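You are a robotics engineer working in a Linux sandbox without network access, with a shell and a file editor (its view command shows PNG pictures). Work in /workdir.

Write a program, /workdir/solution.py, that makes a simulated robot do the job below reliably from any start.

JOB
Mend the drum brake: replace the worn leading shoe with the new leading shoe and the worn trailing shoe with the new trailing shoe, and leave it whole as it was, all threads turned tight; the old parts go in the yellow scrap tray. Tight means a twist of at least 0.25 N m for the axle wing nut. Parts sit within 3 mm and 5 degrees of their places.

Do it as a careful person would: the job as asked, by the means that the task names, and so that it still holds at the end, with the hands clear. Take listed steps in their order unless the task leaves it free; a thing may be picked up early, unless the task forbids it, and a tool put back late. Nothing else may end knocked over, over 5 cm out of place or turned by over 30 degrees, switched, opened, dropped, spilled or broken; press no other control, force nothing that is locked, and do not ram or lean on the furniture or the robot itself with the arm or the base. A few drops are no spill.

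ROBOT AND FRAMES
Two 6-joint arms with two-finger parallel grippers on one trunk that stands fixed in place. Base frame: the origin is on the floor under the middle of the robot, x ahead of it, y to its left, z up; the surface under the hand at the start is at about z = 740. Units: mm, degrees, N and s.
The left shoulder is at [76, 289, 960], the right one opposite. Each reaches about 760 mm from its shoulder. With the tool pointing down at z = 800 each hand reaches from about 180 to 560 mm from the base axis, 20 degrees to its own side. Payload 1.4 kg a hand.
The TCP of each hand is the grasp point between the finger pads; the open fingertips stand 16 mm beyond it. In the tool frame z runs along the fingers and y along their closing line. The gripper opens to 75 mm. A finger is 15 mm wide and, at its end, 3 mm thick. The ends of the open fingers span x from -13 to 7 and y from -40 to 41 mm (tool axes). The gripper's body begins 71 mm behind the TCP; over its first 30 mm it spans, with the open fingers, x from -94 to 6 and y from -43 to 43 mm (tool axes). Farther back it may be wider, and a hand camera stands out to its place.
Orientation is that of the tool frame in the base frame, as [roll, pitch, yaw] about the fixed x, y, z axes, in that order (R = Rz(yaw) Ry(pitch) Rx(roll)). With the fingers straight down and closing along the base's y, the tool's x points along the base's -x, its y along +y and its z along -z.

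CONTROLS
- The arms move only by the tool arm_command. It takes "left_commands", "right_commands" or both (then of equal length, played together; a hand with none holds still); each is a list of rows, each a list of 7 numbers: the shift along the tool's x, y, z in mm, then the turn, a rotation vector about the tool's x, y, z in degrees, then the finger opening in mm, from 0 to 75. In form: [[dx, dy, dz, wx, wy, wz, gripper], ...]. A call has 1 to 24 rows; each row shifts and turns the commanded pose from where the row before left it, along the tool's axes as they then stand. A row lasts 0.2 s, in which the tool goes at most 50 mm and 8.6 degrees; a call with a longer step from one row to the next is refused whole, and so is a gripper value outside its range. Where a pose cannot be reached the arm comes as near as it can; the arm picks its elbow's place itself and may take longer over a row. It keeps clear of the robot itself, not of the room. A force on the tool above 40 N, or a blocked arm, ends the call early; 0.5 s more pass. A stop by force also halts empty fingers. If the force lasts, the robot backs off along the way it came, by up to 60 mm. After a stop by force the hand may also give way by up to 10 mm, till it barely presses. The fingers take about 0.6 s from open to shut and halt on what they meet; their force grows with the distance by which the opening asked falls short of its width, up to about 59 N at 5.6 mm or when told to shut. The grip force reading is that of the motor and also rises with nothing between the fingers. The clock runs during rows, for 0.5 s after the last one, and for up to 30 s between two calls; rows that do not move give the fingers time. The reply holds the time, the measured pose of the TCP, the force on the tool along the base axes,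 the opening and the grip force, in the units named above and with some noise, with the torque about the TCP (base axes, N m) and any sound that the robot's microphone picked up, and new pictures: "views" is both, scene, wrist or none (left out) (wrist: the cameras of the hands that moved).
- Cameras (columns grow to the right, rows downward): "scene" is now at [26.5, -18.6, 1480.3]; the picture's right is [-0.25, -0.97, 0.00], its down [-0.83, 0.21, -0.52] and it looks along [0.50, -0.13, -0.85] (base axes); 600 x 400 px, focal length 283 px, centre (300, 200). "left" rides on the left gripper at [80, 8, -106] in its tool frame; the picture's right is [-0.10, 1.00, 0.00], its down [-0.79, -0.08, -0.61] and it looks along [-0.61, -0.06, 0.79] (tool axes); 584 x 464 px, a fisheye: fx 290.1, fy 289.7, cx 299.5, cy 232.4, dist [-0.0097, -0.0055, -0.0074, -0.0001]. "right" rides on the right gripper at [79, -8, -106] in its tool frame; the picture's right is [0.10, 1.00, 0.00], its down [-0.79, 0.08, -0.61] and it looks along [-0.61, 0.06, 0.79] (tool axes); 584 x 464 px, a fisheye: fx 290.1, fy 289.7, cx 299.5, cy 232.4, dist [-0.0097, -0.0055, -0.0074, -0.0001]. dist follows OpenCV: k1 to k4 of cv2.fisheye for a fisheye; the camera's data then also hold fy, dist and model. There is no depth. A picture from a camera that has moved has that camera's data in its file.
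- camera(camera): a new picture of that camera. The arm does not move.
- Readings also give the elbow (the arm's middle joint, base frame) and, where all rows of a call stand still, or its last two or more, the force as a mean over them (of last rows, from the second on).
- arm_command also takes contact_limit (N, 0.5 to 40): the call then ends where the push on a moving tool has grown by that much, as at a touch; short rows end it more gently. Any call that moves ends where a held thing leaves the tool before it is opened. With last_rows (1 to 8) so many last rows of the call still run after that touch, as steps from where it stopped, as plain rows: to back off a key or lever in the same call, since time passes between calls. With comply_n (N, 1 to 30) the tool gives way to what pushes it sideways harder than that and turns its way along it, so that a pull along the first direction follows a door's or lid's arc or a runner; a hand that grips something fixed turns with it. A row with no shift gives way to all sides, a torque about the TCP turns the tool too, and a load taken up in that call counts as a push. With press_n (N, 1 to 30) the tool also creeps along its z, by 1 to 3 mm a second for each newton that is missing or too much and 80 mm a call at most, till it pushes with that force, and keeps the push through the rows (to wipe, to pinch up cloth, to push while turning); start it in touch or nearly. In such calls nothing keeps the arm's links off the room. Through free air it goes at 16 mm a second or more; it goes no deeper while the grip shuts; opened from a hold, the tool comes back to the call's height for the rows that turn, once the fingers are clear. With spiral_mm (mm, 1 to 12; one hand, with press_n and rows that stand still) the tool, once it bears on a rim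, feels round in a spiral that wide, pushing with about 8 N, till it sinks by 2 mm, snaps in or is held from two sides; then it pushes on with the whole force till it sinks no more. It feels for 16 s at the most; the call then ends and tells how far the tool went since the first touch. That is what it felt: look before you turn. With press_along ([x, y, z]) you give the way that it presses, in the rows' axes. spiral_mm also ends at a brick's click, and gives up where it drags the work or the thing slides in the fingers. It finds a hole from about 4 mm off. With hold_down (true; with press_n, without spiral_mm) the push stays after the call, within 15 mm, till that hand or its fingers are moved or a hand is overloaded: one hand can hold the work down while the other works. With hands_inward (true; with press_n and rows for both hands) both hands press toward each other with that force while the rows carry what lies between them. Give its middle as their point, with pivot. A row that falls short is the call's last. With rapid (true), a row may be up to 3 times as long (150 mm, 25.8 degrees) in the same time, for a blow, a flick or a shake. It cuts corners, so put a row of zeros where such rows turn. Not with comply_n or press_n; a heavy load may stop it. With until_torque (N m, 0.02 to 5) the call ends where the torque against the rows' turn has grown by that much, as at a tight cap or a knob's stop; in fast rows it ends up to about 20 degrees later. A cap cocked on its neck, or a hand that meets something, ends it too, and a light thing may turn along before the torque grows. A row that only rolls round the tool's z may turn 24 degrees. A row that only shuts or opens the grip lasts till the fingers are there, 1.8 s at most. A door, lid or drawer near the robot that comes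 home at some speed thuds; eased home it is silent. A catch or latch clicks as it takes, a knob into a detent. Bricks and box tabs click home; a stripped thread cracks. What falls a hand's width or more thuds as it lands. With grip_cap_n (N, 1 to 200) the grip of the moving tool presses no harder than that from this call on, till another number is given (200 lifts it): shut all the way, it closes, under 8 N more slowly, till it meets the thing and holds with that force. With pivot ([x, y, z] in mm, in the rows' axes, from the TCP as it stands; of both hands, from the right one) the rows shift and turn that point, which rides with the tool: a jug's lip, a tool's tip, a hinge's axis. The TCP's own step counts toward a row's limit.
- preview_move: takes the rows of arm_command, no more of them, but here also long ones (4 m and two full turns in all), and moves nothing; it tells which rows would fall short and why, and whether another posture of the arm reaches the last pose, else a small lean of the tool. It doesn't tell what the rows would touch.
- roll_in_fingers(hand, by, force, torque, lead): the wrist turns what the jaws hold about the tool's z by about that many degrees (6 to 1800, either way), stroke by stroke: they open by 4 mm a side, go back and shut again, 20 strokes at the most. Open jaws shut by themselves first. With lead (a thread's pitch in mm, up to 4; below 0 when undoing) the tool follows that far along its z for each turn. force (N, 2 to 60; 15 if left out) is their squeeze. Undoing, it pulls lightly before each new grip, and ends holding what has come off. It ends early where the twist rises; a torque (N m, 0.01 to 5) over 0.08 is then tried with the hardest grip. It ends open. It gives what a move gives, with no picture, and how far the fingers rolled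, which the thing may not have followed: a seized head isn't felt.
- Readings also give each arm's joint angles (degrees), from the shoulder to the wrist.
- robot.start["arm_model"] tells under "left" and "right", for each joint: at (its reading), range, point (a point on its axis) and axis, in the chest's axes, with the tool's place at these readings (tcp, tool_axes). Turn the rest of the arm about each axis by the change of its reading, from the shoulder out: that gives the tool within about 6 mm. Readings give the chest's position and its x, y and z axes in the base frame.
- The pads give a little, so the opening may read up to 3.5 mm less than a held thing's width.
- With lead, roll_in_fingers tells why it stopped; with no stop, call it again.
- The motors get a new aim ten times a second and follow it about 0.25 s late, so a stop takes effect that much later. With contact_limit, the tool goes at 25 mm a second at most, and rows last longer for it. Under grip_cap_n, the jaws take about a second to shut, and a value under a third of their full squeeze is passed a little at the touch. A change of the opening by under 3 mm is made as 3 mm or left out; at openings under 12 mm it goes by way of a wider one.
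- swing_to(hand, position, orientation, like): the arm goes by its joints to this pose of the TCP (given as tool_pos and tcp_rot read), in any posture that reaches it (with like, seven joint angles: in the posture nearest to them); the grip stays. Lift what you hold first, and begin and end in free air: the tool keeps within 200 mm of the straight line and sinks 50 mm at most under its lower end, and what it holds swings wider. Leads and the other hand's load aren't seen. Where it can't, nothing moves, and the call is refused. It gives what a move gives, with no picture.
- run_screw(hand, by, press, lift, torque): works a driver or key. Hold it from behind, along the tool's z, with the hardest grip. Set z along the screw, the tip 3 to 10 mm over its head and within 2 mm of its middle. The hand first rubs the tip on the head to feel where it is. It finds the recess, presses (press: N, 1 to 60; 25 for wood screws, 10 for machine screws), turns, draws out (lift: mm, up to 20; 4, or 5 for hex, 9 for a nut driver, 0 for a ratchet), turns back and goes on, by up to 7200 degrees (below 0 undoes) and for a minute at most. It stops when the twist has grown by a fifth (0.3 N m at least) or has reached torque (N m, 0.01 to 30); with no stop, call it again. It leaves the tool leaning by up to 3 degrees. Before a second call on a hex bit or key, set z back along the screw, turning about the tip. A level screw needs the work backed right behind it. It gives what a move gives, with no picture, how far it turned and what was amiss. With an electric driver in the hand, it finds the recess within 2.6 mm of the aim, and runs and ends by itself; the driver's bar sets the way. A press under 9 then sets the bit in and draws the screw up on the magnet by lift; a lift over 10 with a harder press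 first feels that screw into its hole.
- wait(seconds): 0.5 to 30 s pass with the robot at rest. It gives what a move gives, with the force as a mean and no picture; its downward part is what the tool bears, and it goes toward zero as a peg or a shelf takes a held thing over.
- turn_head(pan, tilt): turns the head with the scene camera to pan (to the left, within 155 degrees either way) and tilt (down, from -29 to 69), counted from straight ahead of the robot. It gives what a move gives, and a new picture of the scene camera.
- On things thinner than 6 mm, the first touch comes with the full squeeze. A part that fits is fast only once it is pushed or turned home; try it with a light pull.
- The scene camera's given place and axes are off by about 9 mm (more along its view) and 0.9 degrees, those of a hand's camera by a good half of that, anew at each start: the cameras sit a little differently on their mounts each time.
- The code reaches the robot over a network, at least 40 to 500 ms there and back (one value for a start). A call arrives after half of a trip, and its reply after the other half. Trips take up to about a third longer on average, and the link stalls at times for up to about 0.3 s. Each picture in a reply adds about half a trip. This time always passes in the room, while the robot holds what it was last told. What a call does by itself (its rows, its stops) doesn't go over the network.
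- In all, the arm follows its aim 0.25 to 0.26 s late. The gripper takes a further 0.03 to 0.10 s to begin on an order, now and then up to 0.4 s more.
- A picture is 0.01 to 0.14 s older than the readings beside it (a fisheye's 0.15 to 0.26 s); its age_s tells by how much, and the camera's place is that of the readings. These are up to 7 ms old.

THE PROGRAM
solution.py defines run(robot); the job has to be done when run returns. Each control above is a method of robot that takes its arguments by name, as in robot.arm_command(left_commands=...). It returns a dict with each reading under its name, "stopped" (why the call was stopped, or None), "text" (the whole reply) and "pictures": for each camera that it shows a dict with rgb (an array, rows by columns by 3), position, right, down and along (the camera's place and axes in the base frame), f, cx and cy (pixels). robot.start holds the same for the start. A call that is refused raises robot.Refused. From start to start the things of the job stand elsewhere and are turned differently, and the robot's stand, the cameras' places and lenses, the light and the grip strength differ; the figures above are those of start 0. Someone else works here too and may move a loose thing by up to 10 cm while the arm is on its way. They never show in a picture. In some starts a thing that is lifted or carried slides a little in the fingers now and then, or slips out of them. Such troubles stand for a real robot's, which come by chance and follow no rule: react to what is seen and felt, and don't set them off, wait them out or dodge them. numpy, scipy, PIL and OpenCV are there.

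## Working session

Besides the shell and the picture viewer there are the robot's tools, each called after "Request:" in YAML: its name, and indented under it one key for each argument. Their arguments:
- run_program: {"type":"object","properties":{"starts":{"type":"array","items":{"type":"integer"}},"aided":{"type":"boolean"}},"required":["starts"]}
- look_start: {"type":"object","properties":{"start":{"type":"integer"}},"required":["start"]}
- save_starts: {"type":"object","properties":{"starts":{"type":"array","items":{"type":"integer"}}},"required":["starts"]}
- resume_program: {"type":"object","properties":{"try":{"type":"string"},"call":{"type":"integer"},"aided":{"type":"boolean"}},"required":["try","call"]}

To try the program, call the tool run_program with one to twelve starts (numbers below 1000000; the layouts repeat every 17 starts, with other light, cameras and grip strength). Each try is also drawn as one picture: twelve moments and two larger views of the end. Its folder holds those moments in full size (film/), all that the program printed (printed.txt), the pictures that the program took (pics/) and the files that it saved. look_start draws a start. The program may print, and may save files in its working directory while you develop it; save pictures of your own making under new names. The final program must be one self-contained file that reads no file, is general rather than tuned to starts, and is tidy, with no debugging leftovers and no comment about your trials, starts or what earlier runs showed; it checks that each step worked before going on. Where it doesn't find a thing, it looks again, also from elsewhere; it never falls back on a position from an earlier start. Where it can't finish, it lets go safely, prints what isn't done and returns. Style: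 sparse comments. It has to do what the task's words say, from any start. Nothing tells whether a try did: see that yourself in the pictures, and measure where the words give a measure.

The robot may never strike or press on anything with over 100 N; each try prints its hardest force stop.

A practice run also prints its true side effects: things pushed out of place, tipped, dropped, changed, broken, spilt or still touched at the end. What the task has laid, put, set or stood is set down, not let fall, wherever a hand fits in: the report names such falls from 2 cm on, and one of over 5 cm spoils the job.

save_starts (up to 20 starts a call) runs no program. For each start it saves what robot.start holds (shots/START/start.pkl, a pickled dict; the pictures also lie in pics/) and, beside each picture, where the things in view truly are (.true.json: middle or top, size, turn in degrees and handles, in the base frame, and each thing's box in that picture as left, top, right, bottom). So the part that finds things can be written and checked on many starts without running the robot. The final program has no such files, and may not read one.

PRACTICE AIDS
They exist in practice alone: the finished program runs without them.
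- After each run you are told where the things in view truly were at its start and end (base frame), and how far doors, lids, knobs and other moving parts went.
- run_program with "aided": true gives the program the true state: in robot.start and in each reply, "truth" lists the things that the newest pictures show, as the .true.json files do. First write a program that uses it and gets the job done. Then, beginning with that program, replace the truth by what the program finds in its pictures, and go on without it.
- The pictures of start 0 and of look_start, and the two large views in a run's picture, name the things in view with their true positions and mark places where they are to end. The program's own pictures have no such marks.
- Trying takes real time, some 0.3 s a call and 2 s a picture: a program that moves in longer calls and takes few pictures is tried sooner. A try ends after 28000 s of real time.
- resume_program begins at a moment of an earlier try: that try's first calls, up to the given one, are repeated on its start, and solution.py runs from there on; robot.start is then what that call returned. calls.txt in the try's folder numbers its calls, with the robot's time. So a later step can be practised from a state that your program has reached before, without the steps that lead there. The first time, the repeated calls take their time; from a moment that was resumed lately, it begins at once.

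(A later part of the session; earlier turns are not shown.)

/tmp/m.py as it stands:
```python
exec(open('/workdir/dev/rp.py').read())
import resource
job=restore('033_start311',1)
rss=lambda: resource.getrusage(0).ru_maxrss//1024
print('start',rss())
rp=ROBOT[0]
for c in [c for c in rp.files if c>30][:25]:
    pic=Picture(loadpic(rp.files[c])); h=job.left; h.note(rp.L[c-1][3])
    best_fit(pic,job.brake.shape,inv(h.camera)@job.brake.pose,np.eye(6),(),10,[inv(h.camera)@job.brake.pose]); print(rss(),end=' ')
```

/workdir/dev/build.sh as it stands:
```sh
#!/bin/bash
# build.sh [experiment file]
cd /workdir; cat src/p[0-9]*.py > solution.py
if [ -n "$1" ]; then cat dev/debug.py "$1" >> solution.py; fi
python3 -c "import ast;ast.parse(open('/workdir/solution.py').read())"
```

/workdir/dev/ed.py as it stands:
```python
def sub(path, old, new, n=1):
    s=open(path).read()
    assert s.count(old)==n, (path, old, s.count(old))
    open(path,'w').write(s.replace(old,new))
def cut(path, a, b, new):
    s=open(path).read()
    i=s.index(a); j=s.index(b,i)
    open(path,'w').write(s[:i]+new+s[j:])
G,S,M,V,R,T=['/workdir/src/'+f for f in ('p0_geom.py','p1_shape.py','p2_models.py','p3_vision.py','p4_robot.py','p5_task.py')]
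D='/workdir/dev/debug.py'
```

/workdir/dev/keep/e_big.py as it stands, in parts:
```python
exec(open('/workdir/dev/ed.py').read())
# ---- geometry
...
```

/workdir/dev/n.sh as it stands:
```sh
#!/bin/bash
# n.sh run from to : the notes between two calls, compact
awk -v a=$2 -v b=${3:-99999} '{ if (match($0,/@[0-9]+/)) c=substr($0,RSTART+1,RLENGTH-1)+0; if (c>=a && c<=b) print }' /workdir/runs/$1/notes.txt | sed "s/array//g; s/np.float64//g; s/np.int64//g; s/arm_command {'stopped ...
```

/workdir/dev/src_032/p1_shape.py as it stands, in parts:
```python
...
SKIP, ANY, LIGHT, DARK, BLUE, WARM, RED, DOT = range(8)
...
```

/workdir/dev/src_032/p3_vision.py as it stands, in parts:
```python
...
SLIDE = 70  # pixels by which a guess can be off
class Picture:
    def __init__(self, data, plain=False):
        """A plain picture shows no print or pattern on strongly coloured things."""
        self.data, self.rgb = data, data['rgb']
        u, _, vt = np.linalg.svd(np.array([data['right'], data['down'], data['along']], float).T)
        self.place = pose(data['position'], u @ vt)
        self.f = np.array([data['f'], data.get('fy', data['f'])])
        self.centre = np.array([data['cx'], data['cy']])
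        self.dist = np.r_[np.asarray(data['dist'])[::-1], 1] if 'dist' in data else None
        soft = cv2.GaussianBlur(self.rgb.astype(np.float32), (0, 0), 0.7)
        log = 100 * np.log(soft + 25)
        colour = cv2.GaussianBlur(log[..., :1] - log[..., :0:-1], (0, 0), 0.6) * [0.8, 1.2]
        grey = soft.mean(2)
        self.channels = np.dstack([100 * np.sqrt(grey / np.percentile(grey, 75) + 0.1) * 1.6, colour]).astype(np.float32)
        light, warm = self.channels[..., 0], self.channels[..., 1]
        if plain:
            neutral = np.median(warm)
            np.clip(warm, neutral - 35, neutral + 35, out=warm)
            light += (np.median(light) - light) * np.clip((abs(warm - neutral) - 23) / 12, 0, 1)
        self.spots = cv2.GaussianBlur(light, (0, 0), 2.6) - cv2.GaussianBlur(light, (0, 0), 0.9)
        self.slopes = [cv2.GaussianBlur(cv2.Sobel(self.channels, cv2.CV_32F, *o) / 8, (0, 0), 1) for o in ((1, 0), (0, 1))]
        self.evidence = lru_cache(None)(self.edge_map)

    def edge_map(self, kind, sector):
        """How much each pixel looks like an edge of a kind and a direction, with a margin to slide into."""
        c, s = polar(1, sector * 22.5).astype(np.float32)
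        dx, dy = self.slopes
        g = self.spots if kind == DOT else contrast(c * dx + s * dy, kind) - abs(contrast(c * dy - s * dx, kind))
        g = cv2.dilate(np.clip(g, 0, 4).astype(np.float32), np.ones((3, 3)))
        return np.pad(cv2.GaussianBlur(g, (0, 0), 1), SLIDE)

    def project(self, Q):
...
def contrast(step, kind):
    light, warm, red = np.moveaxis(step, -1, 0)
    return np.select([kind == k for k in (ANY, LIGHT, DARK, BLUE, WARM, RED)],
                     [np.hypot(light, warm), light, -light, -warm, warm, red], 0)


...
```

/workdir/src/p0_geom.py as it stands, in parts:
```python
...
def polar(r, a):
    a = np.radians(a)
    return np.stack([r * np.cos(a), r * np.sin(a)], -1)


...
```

```bash
cd /workdir && cat > /tmp/e.py <<'EOF'
exec(open('/workdir/dev/ed.py').read())
sub(V,"""        self.evidence = lru_cache(None)(self.edge_map)

    def edge_map(self, kind, sector):
        \"\"\"How much each pixel looks like an edge of a kind and a direction, with a margin to slide into.\"\"\"
        c, s = polar(1, sector * 22.5).astype(np.float32)
        dx, dy = self.slopes
        g = self.spots if kind == DOT else contrast(c * dx + s * dy, kind) - abs(contrast(c * dy - s * dx, kind))
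        g = cv2.dilate(np.clip(g, 0, 4).astype(np.float32), np.ones((3, 3)))
        return np.pad(cv2.GaussianBlur(g, (0, 0), 1), SLIDE)
""","""        self.maps = {}

    def evidence(self, kind, sector):
        \"\"\"How much each pixel looks like an edge of a kind and a direction, with a margin to slide into.\"\"\"
        if (kind, sector) not in self.maps:
            c, s = polar(1, sector * 22.5).astype(np.float32)
            dx, dy = self.slopes
            g = self.spots if kind == DOT else contrast(c * dx + s * dy, kind) - abs(contrast(c * dy - s * dx, kind))
            g = cv2.dilate(np.clip(g, 0, 4).astype(np.float32), np.ones((3, 3)))
            self.maps[kind, sector] = np.pad(np.round(60 * cv2.GaussianBlur(g, (0, 0), 1)).astype(np.uint8), SLIDE)
        return self.maps[kind, sector]
""")
EOF
python3 /tmp/e.py && dev/build.sh dev/t4.py && python3 /tmp/m.py; cat dev/rp.py; dev/n.sh 033_start311 280 | head -150
```

```text
start 135
156 182 182 182 186 186 186 186 186 189 193 193 193 193 193 193 193 193 193 193 193 193 193 193 193 """Offline replay: exec this with SRC set; replay(run, state_file, hooks) reruns the program on logged replies."""
import pickle, os, json, glob, sys
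SRC = globals().get('SRC', '/workdir/src')
exec(''.join(open(f).read() for f in sorted(glob.glob(SRC + '/p*.py'))))
exec(open('/workdir/dev/debug.py').read())
from PIL import Image
os.makedirs('/tmp/rp', exist_ok=True)
def load(run):
    f=open('/workdir/runs/%s/log.pkl'%run,'rb'); L={}
    while True:
        try: r=pickle.load(f); L[r[0]]=r
        except EOFError: return L
def loadpic(p):
    d=json.load(open(p[:-4]+'.json')); d['rgb']=np.array(Image.open(p).convert('RGB')); return d
class End(Exception): pass
class Replay:
    class Refused(Exception): pass
    def __init__(self, run, call):
        self.L, self.c = load(run), call
        files=sorted(glob.glob('/workdir/runs/%s/pics/*.png'%run), key=lambda f:int(os.path.basename(f).split('_')[0]))
        files=[f for f in files if not os.path.basename(f).startswith('000')]
        self.files=dict(zip([c for c in self.L if self.L[c][1] in('camera','turn_head')], files))
        self.start=pickle.load(open('/workdir/shots/0/start.pkl','rb'))
    def __getattr__(self, name):
        def call(**kw):
            self.c+=1; CALLS[0]=self.c
            if self.c not in self.L: raise End()
            _,n,k,rep=self.L[self.c]
            if n!=name: raise End('diverged at %d'%self.c)
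            rep=dict(rep)
            if self.c in self.files: rep['pictures']={kw.get('camera','scene'):loadpic(self.files[self.c])}
            return rep
        return call
def restore(run, k):
    path=glob.glob('/workdir/runs/%s/%s.pkl'%(run,'st%02d_*'%k if isinstance(k,int) else 'mi*_'+k))[0]
    call=int(path[:-4].split('_')[-1])
    robot=Replay(run,call); robot.t=0; ROBOT[0]=robot; CALLS[0]=call
    job=Job(robot); obs=objects(job)
    class U(pickle.Unpickler):
        def persistent_load(self,i): return obs[i]
    for o,d in zip(obs,U(open(path,'rb')).load()): o.__dict__.update(d)
    (upgrade(job) if 'src_027' not in SRC else None); job.dress(); os.chdir('/tmp/rp')
    return job
 43 l MISS nut sup 0.36 d [-2.6 -2. 0.5 0.9 0.2 -0.1] at [300. 303.8 -0.2] [-2.6 -2.5 175.8] @281
 fits [(0.71, 0.66, [308, 306, 751.], 1), (0.62, 0.43, [443, 342, 790.], 70), (0.53, 0.42, [475, 259, 756.], 89), (0.38, 0.28, [184, 470, 746.], 88)] @284
 fits [(0.69, 0.6, [306, 305, 755.], 3)] @288
 44 l see nut sup 0.68 d [0.3 -0. 2. 0. 1.8 -0. ] at [307.7 305. 0.3] [-7.3 -0.5 175.3] @288
 MISHAP the nut was not where it had been @288
 stray 23 6 5 5 -5 30.7 to 0 @291
 45 l see nut sup 0.66 d [3.4 -0.4 -4.7 0.2 -0.1 0.3] at [308.1 305. 0.3] [-7.3 -0.4 175.5] @294
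 46 l MISS nut sup 0.42 d [-2.6 3. 6.9 -0. 1.2 -0.2] at [308.1 305. 0.3] [-7.3 -0.4 175.5] @297
 fits [(0.76, 0.76, [313, 305, 750.], 0), (0.68, 0.46, [467, 343, 773.], 64), (0.55, 0.48, [477, 254, 768.], 84), (0.42, 0.4, [188, 473, 749.], 89)] @300
 fits [(0.7, 0.55, [310, 304, 756.], 4)] @304
 47 l see nut sup 0.72 d [-0.5 0. 3. 0. -2.4 -0. ] at [312.5 303.8 0.6] [0.3 -6.6 -4.3] @304
 MISHAP the nut was not where it had been @304
 stray 38 6 7 7 86 59.5 to 0 @307
 48 l MISS nut sup 0.39 d [-4.8 1.1 0.9 0.2 0.8 0. ] at [312.5 303.8 0.6] [0.3 -6.6 -4.3] @310
 fits [(0.74, 0.74, [312, 306, 748.], 1), (0.67, 0.47, [487, 345, 749.], 70), (0.55, 0.45, [422, 129, 752.], 88), (0.52, 0.43, [471, 262, 753.], 5)] @313
 fits [(0.68, 0.63, [309, 304, 757.], 2)] @317
 49 l see nut sup 0.68 d [-0.8 0.1 3. -0.1 -1.3 0. ] at [310.9 304.3 0.4] [0.5 -3.3 -4.2] @317
 MISHAP the nut was not where it had been @317
 stray 30 6 3 3 -94 59.5 to 0 @320
 50 l MISS nut sup 0.49 d [0.4 -2.4 -0.2 -0.8 -0.2 -0. ] at [310.9 304.3 0.4] [0.5 -3.3 -4.2] @323
 fits [(0.64, 0.63, [311, 305, 750.], 2), (0.59, 0.49, [486, 264, 783.], 84), (0.6, 0.4, [508, 343, 754.], 129), (0.5, 0.44, [479, 264, 742.], 94)] @326
 fits [(0.69, 0.67, [309, 304, 755.], 3), (0.41, 0.27, [293, 309, 750.], 91)] @330
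 51 l see nut sup 0.71 d [-0.5 -0. 2. -0.2 -1.3 0.1] at [310.6 304.2 0.1] [0.8 -3.6 -4.2] @330
 MISHAP the nut was not where it had been @330
 stray 23 6 4 19 -94 59.5 to 0 @333
 52 l MISS nut sup 0.46 d [0.7 -3.1 -0.4 -0.8 0.8 0.1] at [310.6 304.2 0.1] [0.8 -3.6 -4.2] @337
 fits [(0.72, 0.73, [310, 306, 748.], 2), (0.65, 0.49, [437, 268, 790.], 69), (0.56, 0.57, [509, 347, 754.], 126), (0.52, 0.4, [460, 339, 747.], 89)] @340
 fits [(0.65, 0.53, [309, 304, 754.], 1)] @344
 53 l see nut sup 0.64 d [0.5 0. 1.4 0. 0.7 -0. ] at [309.3 304.4 0.4] [-2.4 0.2 176.2] @344
 MISHAP the nut was not where it had been @344
 stray 19 6 2 20 86 59.5 to 0 @347
 54 l MISS nut sup 0.31 d [-0.7 -0.3 -0.8 -0.3 0.3 -0.1] at [309.3 304.4 0.4] [-2.4 0.2 176.2] @350
 fits [(0.78, 0.72, [310, 306, 747.], 2), (0.58, 0.47, [479, 350, 754.], 87), (0.56, 0.44, [419, 132, 750.], 89), (0.57, 0.43, [452, 95, 754.], 18), (0.47, 0.47, [484, 256, 750.], 88)] @353
 fits [(0.7, 0.55, [309, 304, 753.], 2), (0.37, 0.26, [293, 309, 749.], 92)] @357
 55 l see nut sup 0.70 d [0. 0. 0.5 0. -1. 0. ] at [310. 303.9 -0.3] [0.2 -2.7 -4.8] @357
 MISHAP the nut was not where it had been @357
 stray 15 6 3 20 85 59.5 to 0 @360
 56 l see nut sup 0.64 d [-5.4 -3.8 -1.2 -1.1 1.1 -0.7] at [310.2 303.3 -0.4] [-0.9 -3.2 -5.4] @363
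 57 l MISS nut sup 0.34 d [-1.5 1.5 0.9 0.1 0.6 0.1] at [310.2 303.3 -0.4] [-0.9 -3.2 -5.4] @366
 fits [(0.82, 0.73, [312, 304, 748.], 2), (0.7, 0.58, [449, 338, 784.], 70), (0.67, 0.53, [445, 262, 783.], 69), (0.63, 0.53, [420, 124, 753.], 54)] @369
 fits [(0.71, 0.53, [311, 305, 753.], 22), (0.45, 0.17, [280, 311, 776.], 91)] @373
 58 l see nut sup 0.67 d [-0. -0.1 -1.2 -0.3 0.3 0.2] at [314.8 304.7 3.6] [0.5 -21.8 -4.9] @373
 MISHAP the nut was not where it had been @373
 stray 15 6 22 18 -5 30.7 to 0 @376
 59 l see nut sup 0.85 d [-5. -1.4 3.9 -0.5 -0. 0. ] at [315.6 304.3 4. ] [0.3 -23.4 -4.4] @379
 60 l see nut sup 0.73 d [-0.9 1. -0.1 -0.4 0.1 0.5] at [315.7 304.7 4. ] [0.3 -23.1 -4.1] @382
 61 l held nut sup 0.55 d [0. -1.3 -1.7 -4.2 2.8 1.2] at [316.2 302.8 29.9] [-4. -20.3 -3.8] @390
 MISHAP the nut did not lie right @390
 62 l held nut sup 0.56 d [-2.3 0. -0.1 0.2 10.5 -0.1] at [316.3 302.8 29.7] [-3.9 -19.9 -3.9] @392
 place 0 [353. 300. 752.1] 37 -136 @392
 63 l held nut sup 0.65 d [5.1 -0.6 -4.8 -2.6 -35.8 -1.7] at [352.5 300.3 19.8] [-2.4 -0.4 -136.1] @397
 64 l see nut sup 0.64 d [-13.4 6.7 3.8 2. -0.3 -2.9] at [357. 301.3 0.1] [0.3 -2.1 -137.7] @403
 truth axle wing nut [349.0, 304.0, 752.0] yaw 43.0 tilt 180 [740.0, 764.0]
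STEP 2 take off the drum @403 t 1080
 65 l see brake sup 0.97 d [8.3 -3.1 -4.3 -0.5 -0.1 -0.4] at [496.3 56.2 -0.2] [-0.1 -0.1 4.2] @406
 66 l see brake sup 0.95 d [-0.3 -0. 0.2 -0. -0.1 -0. ] at [496.2 56.3 -0.2] [-0.1 -0.1 4.2] @409
 INJECT drum-out [505.8 51.4 122.4] @413
 MISHAP injected @414
 67 l see brake sup 0.92 d [-0.2 0.2 0.7 0. 0.3 -0.2] at [496.1 56.1 -0.2] [-0.2 -0.1 4.3] @420
 68 l meas drum sup 0.96 d [0.1 -0. -0.1 0. -0. 0. ] @420
 seat [0.1 -0. 36.9 0. -0. 0. ] @420
 truth brake drum [492.0, 64.0, 807.0] yaw -85.0 tilt 0 [777.0, 837.0]
 truth drum brake leaflet [794.0, -55.0, 873.0] yaw -80.0 tilt 0 [740.0, 1005.0]
 69 l see brake sup 0.96 d [0.1 -0.2 -0.1 -0.1 -0.1 0.1] at [496.2 56.1 -0.2] [-0.2 -0.1 4.3] @423
 70 l see brake sup 0.95 d [-0.3 -0.1 -0.1 0. -0.1 0.1] at [496. 56.1 -0.2] [-0.2 -0.1 4.3] @427
 71 l held drum sup 0.81 d [-0. -0.3 -0. -0.2 -0.3 0.1] at [495.7 56.1 125.4] [-0.5 -0.6 4.3] @433
 place 0 [319. 50. 768.2] 20 -44 @433
 72 l held drum sup 0.94 d [0. -0. -0.1 0.1 0.1 0.1] at [318.4 50. 22.4] [-0.2 0.2 -10.4] @437
 73 l see drum sup 0.99 d [-1. -0.8 -0.2 -0.5 -0. -0.3] at [318.4 49.7 -0. ] [-0.4 -0. -10.9] @443
STEP 3 take out the spring @443 t 1154
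 74 l see brake sup 0.85 d [0.7 1.5 -0.1 0.1 0.2 0. ] at [496.5 56.5 -0.2] [-0.2 -0.1 4.3] @446
 75 l see brake sup 0.79 d [-0.5 -0.3 0.7 -0. -0.1 0. ] at [496.4 56.5 -0.2] [-0.2 -0. 4.3] @449
 76 l held spring sup 0.72 d [-2. -1.6 0.7 -0.6 0.3 -0.5] at [492.9 55.7 67.3] [-0.6 0.5 3.8] @456
 place 13 [344.9 179.2 742. ] 8 -23 @456
 77 l held spring sup 0.97 d [0.3 -0. -0.2 -0.1 -0.3 0.2] at [343.2 179.6 26.5] [2.6 12.4 -22.6] @460
 78 l see spring sup 1.00 d [0.3 0.2 -1.4 -0.6 -1. -0.3] at [343.3 180. 6.4] [1.9 12.1 -23.1] @466
STEP 4 scrap the worn leading shoe @466 t 1197
 79 r see brake sup 0.86 d [0.5 0.4 -1.2 0. -0.2 0.1] at [496.5 56.5 -0.2] [-0.2 -0. 4.3] @470
 80 r see brake sup 0.87 d [-0.6 0.5 0.5 0.1 0. -0.1] at [496.4 56.5 -0.2] [-0.2 -0. 4.3] @473
 81 r held worn leading shoe sup 0.84 d [0.6 0.2 0.6 0.6 -0.1 -1. ] at [497.8 57.5 77.3] [0.7 -0.5 3.4] @480
 slide [-1.6 0.1 -2.4 0.2 0.1 -1.1] @480
 82 r held worn leading shoe sup 0.89 d [0.3 0.2 -0.4 -0.2 -0.1 -0. ] at [537.1 -233. 163.3] [0.1 -0.5 11.1] @483
 83 r see tray sup 0.96 d [2.8 -1. -4. -0.2 -0.2 -0.2] at [535. -219.5 0.1] [0. 0.1 11.2] @483
 !! call 484 arm_command {'heard': 'thud'}
 INJECT worn leading shoe-out [540.3 -232.1 86.7] @484
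 MISHAP injected @485
 fits [(0.68, 0.58, [538, -256, 749.], 6), (0.53, 0.44, [739, -219, 758.], 95)] @491
 fits [(0.69, 0.59, [538, -255, 749.], 4), (0.31, 0.16, [501, -262, 760.], 91)] @495
 84 r see worn leading shoe sup 0.84 d [0.9 0.8 -1.3 1.9 0.8 -0. ] at [531.5 -229.1 12.8] [-1.6 -0.8 11.9] @495
 85 r see brake sup 0.90 d [0.4 -0.6 4.9 0. -0.2 -0. ] at [496.2 56.4 -0. ] [-0.2 -0. 4.3] @498
 86 r meas worn trailing shoe sup 0.90 d [0.1 0.1 -0.4 0.4 -0.7 0.2] @498
 seat [0.1 0.1 44.6 0.4 -0.7 0.2] @498
 truth worn leading shoe [538.0, -242.0, 753.0] yaw -78.0 tilt 0 [744.0, 762.0]
STEP 5 fit the new leading shoe @498 t 1284
 87 l see new leading shoe sup 0.88 d [0.3 -2.3 -1.7 -0.1 -0.1 -0.3] at [484.7 285.5 17.5] [0.3 0.2 -0.5] @502
 88 l see new leading shoe sup 0.93 d [-0.8 -0.9 1.2 0.2 -0.4 -0.1] at [484.3 285.3 17.4] [0.2 0.2 -0.5] @505
 89 l held new leading shoe sup 0.92 d [0.7 -0.6 1.3 1.3 -0.7 -0.9] at [484. 283.4 45.3] [1.5 -0.5 -1.5] @512
 slide [-1.7 0.4 -1.7 0.8 -0.1 -1.2] @512
 !! call 513 arm_command {'heard': 'thud'}
 INJECT new leading shoe-in [497.9 51.2 166.8] @513
 MISHAP injected @514
 90 l see brake sup 0.61 d [-0.4 1.1 0.6 0.3 0.5 0.1] at [496. 56.5 0. ] [-0.1 0. 4.4] @520
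 91 l meas new leading shoe sup 0.24 d [-2.1 -3.5 4.8 -7.6 0.3 7.6] @520
 seat None @520
 fits [(0.88, 0.81, [491, 142, 758.], 153), (0.82, 0.77, [493, 82, 784.], 179), (0.85, 0.47, [435, 48, 710.], 95), (0.46, 0.43, [493, 118, 770.], 97), (0.42, 0.38, [545, 80, 771.], 88)] @523
 fits [(0.85, 0.82, [491, 143, 758.], 155), (0.36, 0.29, [495, 98, 772.], 90), (0.35, 0.29, [510, 115, 766.], 91), (0.35, 0.26, [496, 115, 755.], 4), (0.31, 0.25, [452, 115, 772.], 91)] @527
 92 l see new leading shoe sup 0.85 d [0.2 -0. 0.3 -0.2 0.3 0.1] at [491.8 119.3 29.2] [154.4 1.9 3.2] @527
 93 l see brake sup 0.84 d [-0. -0.1 0.4 -0. -0. 0. ] at [496. 56.6 0. ] [-0.1 0. 4.4] @530
 94 l meas worn trailing shoe sup 0.82 d [-0.1 -0.1 0. -0.4 -0.2 0. ] @530
 seat [-0.1 -0.1 45. -0.4 -0.2 0. ] @530
 truth new leading shoe [487.0, 150.0, 759.0] yaw 92.0 tilt 154 [738.0, 779.0]
 stray 69 6 154 32 -128 20.3 to 90 @530
 95 l see brake sup 0.83 d [-2. 0.4 -0.1 -0.1 0.1 -0.2] at [495.9 56.7 0. ] [-0.1 0. 4.4] @533
 96 l see new leading shoe sup 0.85 d [1. 0.5 0.1 -0.2 0. -0. ] at [492.5 119. 29.2] [154.2 2.1 3.2] @533
 97 l see brake sup 0.81 d [-0.4 0.2 0.2 -0.2 0.1 0.1] at [495.6 56.6 0. ] [-0.2 0. 4.4] @536
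 98 l see new leading shoe sup 0.86 d [-0.3 -0.1 -0.7 -0.1 -0. -0.1] at [492.4 119. 29.6] [154.1 2. 3.1] @536
 99 l held new leading shoe sup 0.71 d [4.2 1.5 0.2 2.2 1.2 -0. ] at [496.2 119.2 54.8] [156.6 2.7 4.5] @543
 MISHAP the new leading shoe did not lie right @543
 100 l held new leading shoe sup 0.68 d [0.3 -0.2 0.5 0. 0.3 0. ] at [496.5 119.2 54.4] [156.6 2.7 4.9] @545
 place 180 [485.4 250.2 757.6] 44 92 @545
 101 l held new leading shoe sup 0.75 d [0.6 -0.4 -0.2 -0.8 0.4 0.1] at [464.6 268.4 37.7] [67.7 -165.8 -1.7] @550
 102 l see new leading shoe sup 0.87 d [2.9 0.6 0.6 -0.2 1.3 6.8] at [465.3 267.8 17.7] [58. -169.1 0.1] @556
 103 l see brake sup 0.85 d [1.4 -0.3 0.5 0.1 0.3 -0.3] at [496.1 56.6 0. ] [-0.2 0.1 4.4] @560
 104 l meas worn trailing shoe sup 0.83 d [0. -0.2 -0.3 -0.5 -0.7 0.2] @560
 seat [0. -0.2 44.7 -0.5 -0.7 0.2] @560
 truth new leading shoe [476.0, 254.0, 758.0] yaw -51.0 tilt 180 [749.0, 767.0]
 stray 103 6 179 40 -94 20.3 to 90 @560
 105 l see new leading shoe sup 0.86 d [0.2 2.7 -0.5 -0.6 0.3 -0.2] at [463.5 268.6 17.7] [58. -168.7 -0.7] @564
 106 l see new leading shoe sup 0.87 d [-0. 0.1 -0.4 0.2 -0.4 -0.2] at [463.5 268.7 17.7] [58.2 -169. -0.7] @567
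 107 l held new leading shoe sup 0.78 d [1. -1.9 -1.6 -0.7 -0.8 -2.5] at [462.9 268.2 44.4] [62.1 -168. -2.8] @575
 MISHAP the new leading shoe did not lie right @575
 108 l held new leading shoe sup 0.72 d [0.2 0.2 -0.1 0.6 2.2 -0.7] at [462.7 268.2 44.5] [62.6 -165.9 -0.8] @577
 place 90 [484.4 250.4 774.2] 63 46 @577
 109 l held new leading shoe sup 0.77 d [0.3 -0.2 -4. -2.6 4.7 0. ] at [483.4 247.7 29.6] [-85.7 40.5 -38.4] @582
 110 l see new leading shoe sup 0.72 d [-7.1 1.6 4.3 1.4 2. 0.4] at [482.2 253.2 6.8] [-83.1 37. -36.9] @588
 111 l see brake sup 0.87 d [-0.5 -4.7 -0.3 0.1 0.1 0. ] at [495.4 54.7 0.1] [-0.2 0. 4.3] @592
 112 l meas worn trailing shoe sup 0.85 d [0. -0.3 -0.4 -0.4 -0.6 0. ] @592
 seat [0. -0.3 44.6 -0.4 -0.6 0. ] @592
 truth new leading shoe [476.0, 264.0, 773.0] yaw 128.0 tilt 90 [745.0, 800.0]
 stray 42 6 89 45 -48 30.3 to 16 @592
 113 l MISS new leading shoe sup 0.49 d [-1.5 2.7 5.1 0.7 2.1 -0.6] at [481.1 254.7 7. ] [-83.2 37.2 -37. ] @597
 fits [(0.8, 0.76, [494, 80, 779.], 179), (0.75, 0.7, [485, 341, 756.], 179), (0.49, 0.41, [481, 257, 775.], 90), (0.69, 0.18, [571, 202, 772.], 106), (0.41, 0.37, [335, 100, 751.], 95)] @600
 fits [(0.81, 0.76, [493, 81, 785.], 179), (0.47, 0.47, [514, 35, 766.], 86), (0.39, 0.34, [554, 80, 768.], 91), (0.36, 0.33, [486, 104, 774.], 90), (0.33, 0.36, [477, 89, 773.], 88)] @604
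 fits [(0.58, 0.5, [415, 94, 766.], 67), (0.6, 0.47, [483, 342, 746.], 3), (0.52, 0.43, [476, 258, 777.], 90), (0.41, 0.33, [458, 63, 765.], 85)] @607
 fits [(0.76, 0.71, [483, 342, 759.], 178), (0.6, 0.46, [486, 253, 746.], 83), (0.79, 0.25, [410, 299, 763.], 100), (0.5, 0.29, [410, 271, 759.], 82), (0.63, 0.08, [411, 372, 763.], 100)] @610
 fits [(0.99, 0.75, [440, 24, 704.], 101), (0.75, 0.71, [494, 81, 781.], 178), (0.56, 0.52, [482, 257, 773.], 90), (0.37, 0.32, [435, 95, 846.], 176), (0.34, 0.3, [358, 93, 752.], 90)] @613
 fits [(0.8, 0.76, [493, 80, 785.], 179), (0.5, 0.38, [514, 75, 778.], 179), (0.42, 0.39, [537, 93, 779.], 92), (0.35, 0.4, [500, 100, 765.], 93), (0.35, 0.35, [473, 93, 777.], 91)] @617
 fits [(0.78, 0.74, [485, 341, 757.], 179), (0.69, 0.59, [483, 257, 790.], 91), (0.48, 0.37, [495, 89, 772.], 87), (0.44, 0.4, [537, 69, 760.], 7), (0.43, 0.37, [511, 357, 730.], 60)] @620
 fits [(0.49, 0.37, [493, 295, 765.], 90), (0.43, 0.37, [479, 256, 782.], 89), (0.36, 0.29, [463, 290, 772.], 96), (0.59, 0.06, [510, 202, 776.], 107)] @624
 fits [(0.68, 0.38, [401, 277, 765.], 114), (0.54, 0.43, [482, 258, 768.], 90), (0.39, 0.3, [472, 334, 750.], 174)] @627
```

```bash
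cd /workdir && cat dev/pics.py; python3 dev/pics.py 033_start311 4 0.7 ov044 ov046 ov047 ov058 ov059 ov061 ov063 ov064 ov109 ov110 ov113; dev/n.sh 033_start311 225 282
```

```text
import sys,subprocess
exec(open('/workdir/dev/rp.py').read())
run=sys.argv[1]; rp=Replay(run,0)
fs=[rp.files[int(c)] if c.isdigit() else '/workdir/runs/%s/%s.jpg'%(run,c) for c in sys.argv[4:]]
ims=[]
for f,c in zip(fs,sys.argv[4:]):
    im=cv2.imread(f)
    if c.isdigit(): im=np.clip(im[::-1,::-1]*(200/max(np.percentile(im,97),60)),0,255).astype(np.uint8).copy(); cv2.putText(im,c,(5,20),0,0.7,(0,255,255),2)
    im=cv2.copyMakeBorder(im,0,max(0,560-im.shape[0]) if not all(a.isdigit() for a in sys.argv[4:]) else 0,0,584-im.shape[1],0)
    ims.append(im)
n=int(sys.argv[2]); ims+=[ims[0]*0]*(-len(ims)%n)
im=np.vstack([np.hstack(ims[i:i+n]) for i in range(0,len(ims),n)]); s=float(sys.argv[3])
cv2.imwrite('/tmp/o.png',cv2.resize(im,None,fx=s,fy=s,interpolation=cv2.INTER_AREA))
 stray 36 6 4 4 -94 59.5 to 0 @226
 36 l MISS nut sup 0.44 d [3.6 4.8 1.8 1.4 0.5 -0. ] at [302.3 302.6 -0.3] [-6.8 -0.1 175.6] @229
 fits [(0.73, 0.56, [306, 303, 747.], 1), (0.68, 0.58, [460, 347, 776.], 81), (0.61, 0.41, [428, 119, 747.], 73), (0.59, 0.42, [480, 253, 754.], 82)] @232
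 fits [(0.65, 0.5, [301, 303, 752.], 2), (0.35, 0.26, [285, 304, 748.], 92)] @236
 37 l see nut sup 0.66 d [-0.4 0. -0.1 0.1 1.5 0. ] at [301.5 302.7 0.1] [-5.8 -0.6 176. ] @236
 MISHAP the nut was not where it had been @236
 stray 32 6 4 4 86 59.5 to 0 @239
 38 l MISS nut sup 0.36 d [3.5 -3.5 1.3 -0.8 -0.3 0. ] at [301.5 302.7 0.1] [-5.8 -0.6 176. ] @242
 fits [(0.82, 0.75, [305, 303, 749.], 1), (0.67, 0.59, [446, 342, 785.], 76), (0.53, 0.36, [497, 246, 753.], 124), (0.41, 0.29, [181, 466, 750.], 88)] @245
 fits [(0.67, 0.53, [300, 303, 754.], 2), (0.39, 0.27, [284, 308, 749.], 91)] @249
 39 l see nut sup 0.68 d [-0.1 0.1 1.2 -0. -1.5 0.2] at [301.2 302.7 0.1] [0.2 -3.7 -3.5] @249
 MISHAP the nut was not where it had been @249
 stray 25 6 4 20 -94 59.5 to 0 @252
 40 l MISS nut sup 0.41 d [-3.1 -5.6 1.7 -1.7 2.1 0.1] at [301.2 302.7 0.1] [0.2 -3.7 -3.5] @255
 fits [(0.76, 0.71, [305, 304, 747.], 1), (0.53, 0.41, [474, 345, 748.], 89), (0.52, 0.39, [408, 224, 745.], 126), (0.53, 0.33, [496, 247, 754.], 125), (0.54, 0.27, [169, 202, 785.], 6)] @258
 fits [(0.65, 0.45, [301, 303, 751.], 2), (0.34, 0.28, [287, 310, 748.], 126)] @262
 fits [(0.59, 0.49, [303, 303, 747.], 4), (0.58, 0.42, [473, 262, 745.], 90), (0.41, 0.31, [171, 466, 744.], 126)] @265
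 fits [(0.68, 0.64, [305, 303, 750.], 3), (0.65, 0.49, [468, 8, 752.], 124), (0.62, 0.48, [463, 76, 749.], 128), (0.54, 0.41, [458, 341, 773.], 69), (0.55, 0.38, [500, 89, 756.], 87)] @268
 fits [(0.73, 0.54, [300, 303, 754.], 1), (0.38, 0.23, [319, 306, 745.], 91)] @272
 41 l see nut sup 0.73 d [0.5 -0. 1.5 -0.1 0.6 0.1] at [300.4 303.4 -0.1] [-2.6 -0.7 176.1] @272
 MISHAP the nut was not where it had been @272
 stray 20 6 2 20 86 59.5 to 0 @275
 42 l see nut sup 0.74 d [5.1 -2.9 -6.1 -2.7 0.5 0.2] at [300. 303.8 -0.2] [-2.6 -2.5 175.8] @278
 43 l MISS nut sup 0.36 d [-2.6 -2. 0.5 0.9 0.2 -0.1] at [300. 303.8 -0.2] [-2.6 -2.5 175.8] @281
```

View /tmp/o.png

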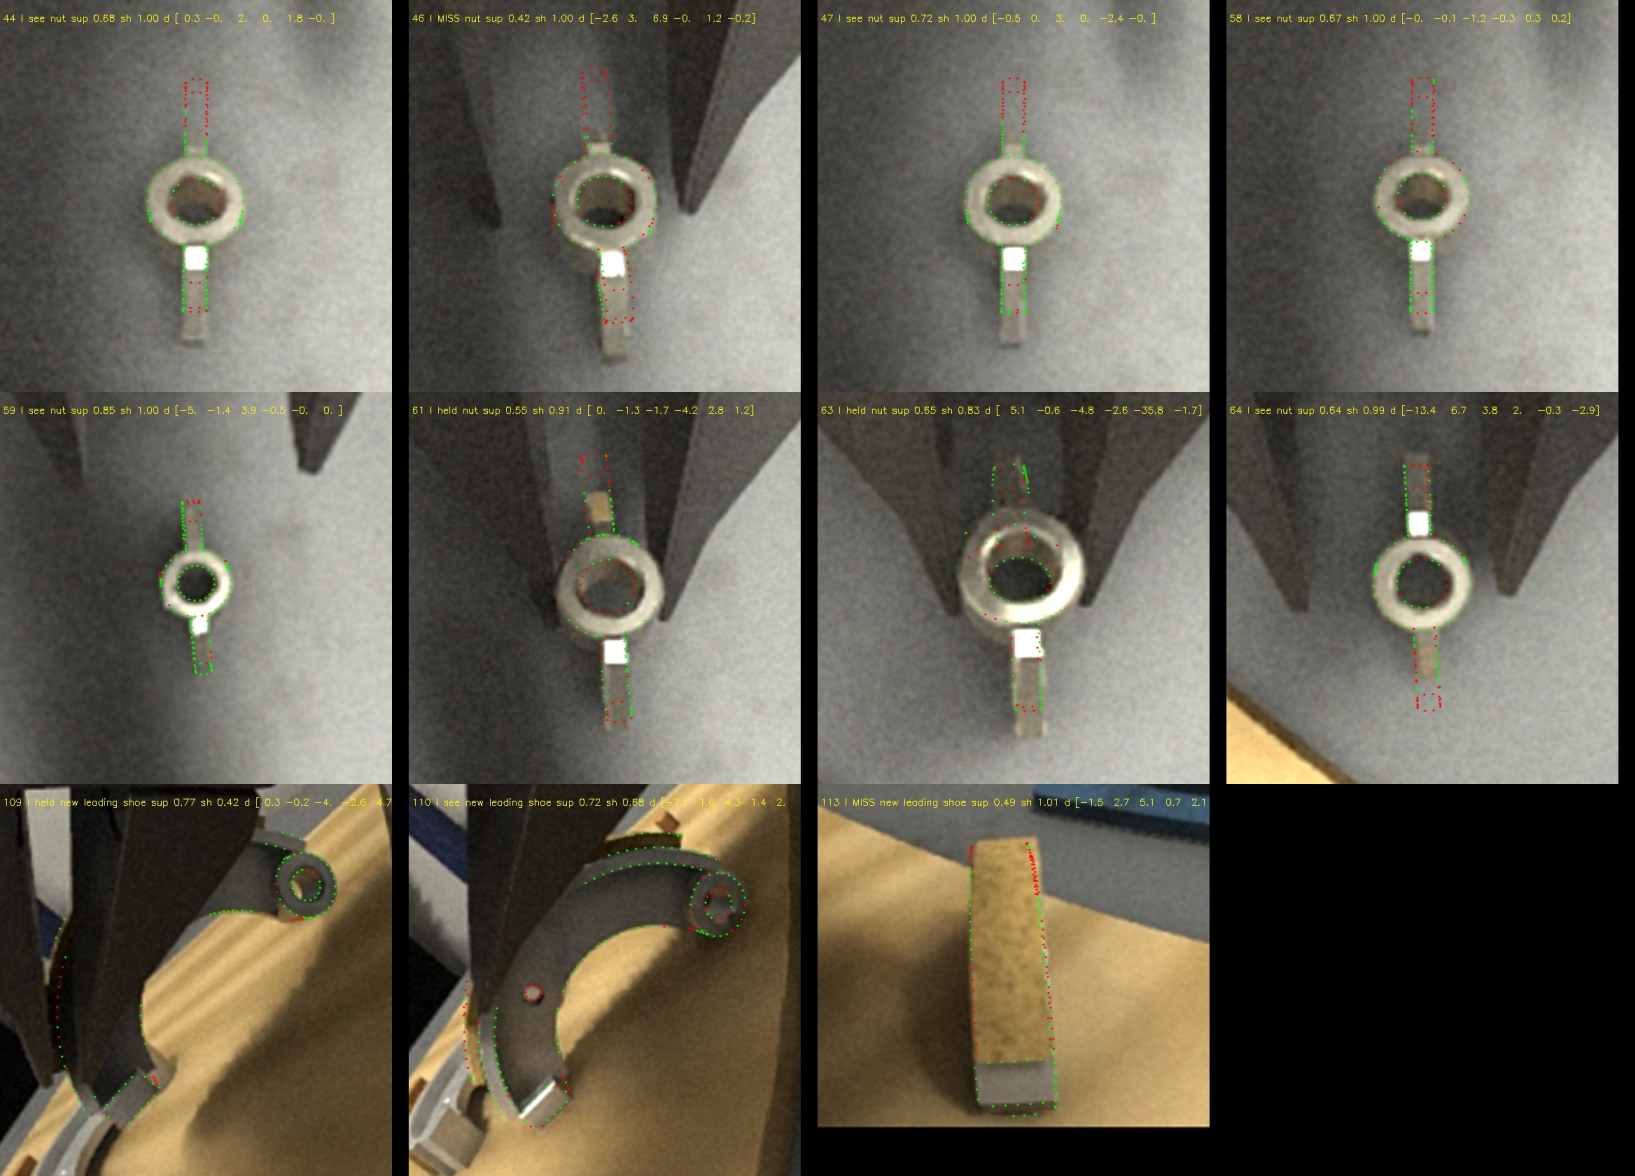

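```bash
cd /workdir && python3 dev/pics.py 033_start311 4 0.8 600 607 610 613 620 624 627 588; dev/n.sh 033_start311 0 226 | cut -c1-170 | tail -52; cat dev/bench.py dev/b2.sh
```

```text
 6 l see new trailing shoe sup 0.93 d [0.8 0. -2. 0.1 0. -0. ] at [485.2 317.9 17.9] [1. -0.6 -0.6] @30
STEP 1 take off the nut @30 t 62
 7 l see brake sup 0.92 d [-0. -2.4 3.7 -0.4 -0. 0.1] at [495.2 55.9 -0.1] [-0.1 -0.1 4. ] @33
 8 l see brake sup 0.94 d [0.3 0.3 0.1 -0. 0. -0. ] at [495.3 55.9 -0.1] [-0.1 -0.1 4. ] @36
 9 l see brake sup 0.94 d [-0.1 0.1 -0. -0. 0. 0. ] at [495.3 55.9 -0.1] [-0.1 -0.1 4. ] @38
 10 l meas nut sup 0.71 d [-0.3 0.2 0.5 -0.1 -0.7 -90.9] @38
 11 l see brake sup 0.93 d [-1.6 -1.3 -0.3 -0.5 0.4 -0.1] at [494.4 56.6 -0.2] [-0.1 -0.1 4.2] @44
 12 l meas nut sup 0.77 d [-0. 0. -0.4 -0. -0.1 -0.3] @44
 13 l see brake sup 0.92 d [-0.1 -0.8 0.4 -0. -0. -0.1] at [494.4 56.6 -0.2] [-0.1 -0.1 4.2] @50
 14 l meas nut sup 0.77 d [-0. -0. 0.1 -0.2 -0.1 0.3] @50
 15 l see brake sup 0.93 d [-0.4 0.4 0.1 0. -0. -0.1] at [494.4 56.6 -0.2] [-0.1 -0.1 4.2] @64
 16 l meas nut sup 0.76 d [0.3 -0. 0. -0. 0.4 0.9] @64
 17 l see brake sup 0.92 d [0.2 0.2 -0. -0. 0.1 0.1] at [494.4 56.6 -0.2] [-0.1 -0.1 4.2] @79
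 18 l meas nut sup 0.79 d [-0. 0.1 0.1 -0.5 0.2 -1. ] @79
 19 l see brake sup 0.93 d [-0.2 -0.2 -0.1 -0. -0.1 -0.1] at [494.4 56.6 -0.2] [-0.1 -0.1 4.2] @94
 20 l meas nut sup 0.80 d [-0.1 -0. -0. -0.2 -0.2 -0.7] @94
 21 l see brake sup 0.91 d [0.2 0.2 0.1 0.1 0. -0. ] at [494.4 56.6 -0.2] [-0.1 -0.1 4.2] @109
 22 l meas nut sup 0.72 d [-0. -0.1 -0.1 0. -0.2 0.3] @109
 23 l see brake sup 0.93 d [0.6 0.6 -0.3 -0.1 0. 0.1] at [494.4 56.6 -0.2] [-0.1 -0.1 4.2] @125
 24 l meas nut sup 0.72 d [0.2 0. -0.1 0.1 0.3 -0.1] @125
 25 l see brake sup 0.91 d [-0.3 -0.1 -0. 0.1 -0. 0.1] at [494.4 56.6 -0.2] [-0.1 -0.1 4.2] @139
 26 l meas nut sup 0.68 d [0. 0.1 0.1 -0. 0.2 -1.7] @139
 pull 0.8 @147
 27 l see brake sup 0.92 d [-0.3 -0.1 0.2 -0.1 0.1 -0. ] at [494.4 56.6 -0.2] [-0.1 -0.1 4.2] @155
 28 l meas nut sup 0.74 d [-0.1 -0. -0.2 -0. -0.3 -0.5] @155
 pull 0.8 @159
 pull 13.2 @170
 29 l held nut sup 0.68 d [-0.9 2. -0.6 -0.1 -1. 1.1] at [491.5 60.1 131.1] [0.2 -0.8 17.8] @173
 place 0 [353. 300. 752.1] 18 -1 @173
 INJECT nut-out [353.3 299.3 21.2] @175
 MISHAP injected @176
 fits [(0.8, 0.72, [302, 305, 743.], 17), (0.67, 0.58, [484, 346, 752.], 86), (0.66, 0.44, [528, 342, 748.], 129), (0.54, 0.45, [486, 83, 750.], 91), (0.54, 0.35, [474, 2
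 fits [(0.69, 0.48, [302, 304, 749.], 22)] @186
 fits [(0.56, 0.39, [468, 362, 768.], 89), (0.44, 0.34, [491, 374, 772.], 4), (0.46, 0.32, [509, 341, 764.], 121), (0.49, 0.22, [458, 344, 768.], 83)] @190
 fits [(0.62, 0.57, [300, 303, 745.], 1), (0.65, 0.43, [522, 269, 747.], 124), (0.54, 0.34, [468, 258, 749.], 86), (0.54, 0.29, [479, 353, 750.], 87)] @193
 fits [(0.68, 0.59, [299, 303, 755.], 1), (0.45, 0.26, [277, 306, 763.], 77)] @197
 30 l see nut sup 0.68 d [0.5 -0.1 1.7 -0.2 1. 0.1] at [300.4 303.4 0.1] [-3.6 -0.2 176.2] @197
 truth axle wing nut [293.0, 306.0, 752.0] yaw 177.0 tilt 180 [740.0, 764.0]
 stray 44 6 2 2 -94 59.5 to 0 @197
 31 l MISS nut sup 0.41 d [2.1 2.1 0.1 0.6 -0.3 0. ] at [300.4 303.4 0.1] [-3.6 -0.2 176.2] @200
 fits [(0.74, 0.73, [302, 305, 746.], 1), (0.63, 0.45, [418, 128, 754.], 66), (0.57, 0.44, [498, 345, 755.], 125), (0.51, 0.36, [487, 260, 752.], 93), (0.46, 0.26, [163, 
 fits [(0.69, 0.61, [300, 303, 752.], 2)] @207
 32 l see nut sup 0.68 d [0.4 0. -0.4 0. -1.2 0.1] at [300.6 303.1 0. ] [0.1 -3.6 -3.8] @207
 MISHAP the nut was not where it had been @207
 stray 45 6 4 1 -4 30.7 to 0 @210
 33 l see nut sup 0.71 d [-2.2 0.7 -0.6 -0.2 -0. 0.1] at [301.3 302.8 -0. ] [-0.3 -4.7 -3.8] @213
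 34 l MISS nut sup 0.46 d [0. -0.8 0.2 -0.1 -1.1 -0.2] at [301.3 302.8 -0. ] [-0.3 -4.7 -3.8] @216
 fits [(0.76, 0.71, [304, 304, 750.], 1), (0.63, 0.47, [462, 262, 765.], 61), (0.58, 0.5, [483, 351, 756.], 89), (0.58, 0.18, [169, 152, 788.], 9)] @219
 fits [(0.66, 0.58, [302, 303, 751.], 3)] @223
 35 l see nut sup 0.67 d [-0.9 -0. -1.4 -0.1 1.7 0. ] at [302.3 302.6 -0.3] [-6.8 -0.1 175.6] @223
 MISHAP the nut was not where it had been @223
 stray 36 6 4 4 -94 59.5 to 0 @226
"""bench.py name half : search benchmark on stored pictures"""
exec(open('/workdir/dev/rp.py').read())
TRUE={'nut':'axle wing nut','spring':'red horseshoe spring','drum':'brake drum'}
def cases(name,per=3):
    rng=np.random.default_rng(0); out=[]
    for run in sorted(r for r in os.listdir('/workdir/runs') if 30<=int(r[:3])<=32 and glob.glob('/workdir/runs/%s/st01_*'%r)):
        rp=Replay(run,0); sts=sorted((int(f[:-4].split('_')[-1]),int(f.split('/st')[-1][:2])) for f in glob.glob('/workdir/runs/%s/st[0-9]*'%run)); mine=[]
        for c,f in rp.files.items():
            _,n,k,r=rp.L[c]
            if n!='camera' or c<sts[0][0]: continue
            t=next((t for t in r.get('truth',[]) if t['name']==TRUE.get(name,name)),None)
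            if not t or t['foot_top_z'][0]>755: continue
            d=json.load(open(f[:-4]+'.json')); v=np.array(t['centre'])-d['position']
            if not 170<norm(v)<340 or v@d['along']/norm(v)<0.77: continue
            if v@d['down']/norm(v)>0.05 and abs(v@d['right'])/norm(v)<0.55: continue
            mine.append((run,max(k for a,k in sts if a<=c),c,k['camera'],t['centre'],t['tilt'],round(norm(v))))
        odd=[m for m in mine if 30<m[5]<150]; rng.shuffle(mine); rng.shuffle(odd)
        out+=sorted(set(map(lambda m:(*m[:4],tuple(m[4]),*m[5:]),mine[:per]+odd[:4]+[m for m in mine if run=='032_start313'])))
    return out
def note(*a):
    if a[0]=='fits': FITS.extend(a[1])
def one(name,case,draw=False):
    global FITS
    run,k,c,side,centre,tilt,dist=case
    job=restore(run,k); rp=ROBOT[0]; part=next(p for p in job.parts if p.name==name); hand=getattr(job,side)
    part.put(pose(centre),30); job.dress(); hand.note(rp.L[c-1][3]); pic=Picture(loadpic(rp.files[c])); hand.snap=lambda *a: pic
    FITS=[]; t=time.time(); rng=np.random.default_rng(c)
    r=job.seek(hand,part,[(np.r_[centre[:2]+rng.uniform(-60,60,2),TABLE],150)])
    ray=unit(np.array(centre)-hand.camera[:3,3]); good=lambda p: norm(unit(p-hand.camera[:3,3])-ray)<0.09
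    tr_=[f for f in FITS if good(f[2])][:1]; fa=[f for f in FITS if not good(f[2])][:1]
    ok=bool(r) and good(part.shape.middle(r[0]))
    print('%s %d t%d d%d'%(run[-3:],c,tilt,dist),'OK ' if ok else 'BAD','true',[(f[0],f[1],f[3],round(f[2][2]-centre[2])) for f in tr_],'false',[(f[0],f[1]) for f in fa],'%.0fs'%(time.time()-t),flush=True)
    if not ok or (fa and tr_ and fa[0][0]+fa[0][1]>tr_[0][0]+tr_[0][1]-0.15):
        for i,T in enumerate(r[:2]): cv2.imwrite('/tmp/rp/b_%s_%d_%d.png'%(run[-3:],c,i),overlay(pic,part.shape,inv(hand.camera)@T,hand.blockers(),'%s %d'%(run[-3:],c)))
    return ok,tr_,fa,job,hand,part,pic,r
if __name__=='__main__':
    name=sys.argv[1]; C=cases(name,int(sys.argv[3]) if len(sys.argv)>3 else 1)[int(sys.argv[2])::2]
    R=[one(name,c)[:3] for c in C]
    print('ok',sum(r[0] for r in R),'of',len(R),'true',np.mean([r[1][0][:2] for r in R if r[1]],0)*100,'false',np.mean([r[2][0][:2] for r in R if r[2]],0)*100)
#!/bin/bash
rm -f /tmp/rp/b_*; export OMP_NUM_THREADS=1 OPENBLAS_NUM_THREADS=1
python3 /workdir/dev/bench.py "$1" 0 $2 > /tmp/a.txt 2>&1 & python3 /workdir/dev/bench.py "$1" 1 $2 > /tmp/b.txt 2>&1; wait; cat /tmp/a.txt /tmp/b.txt | grep -v search
```

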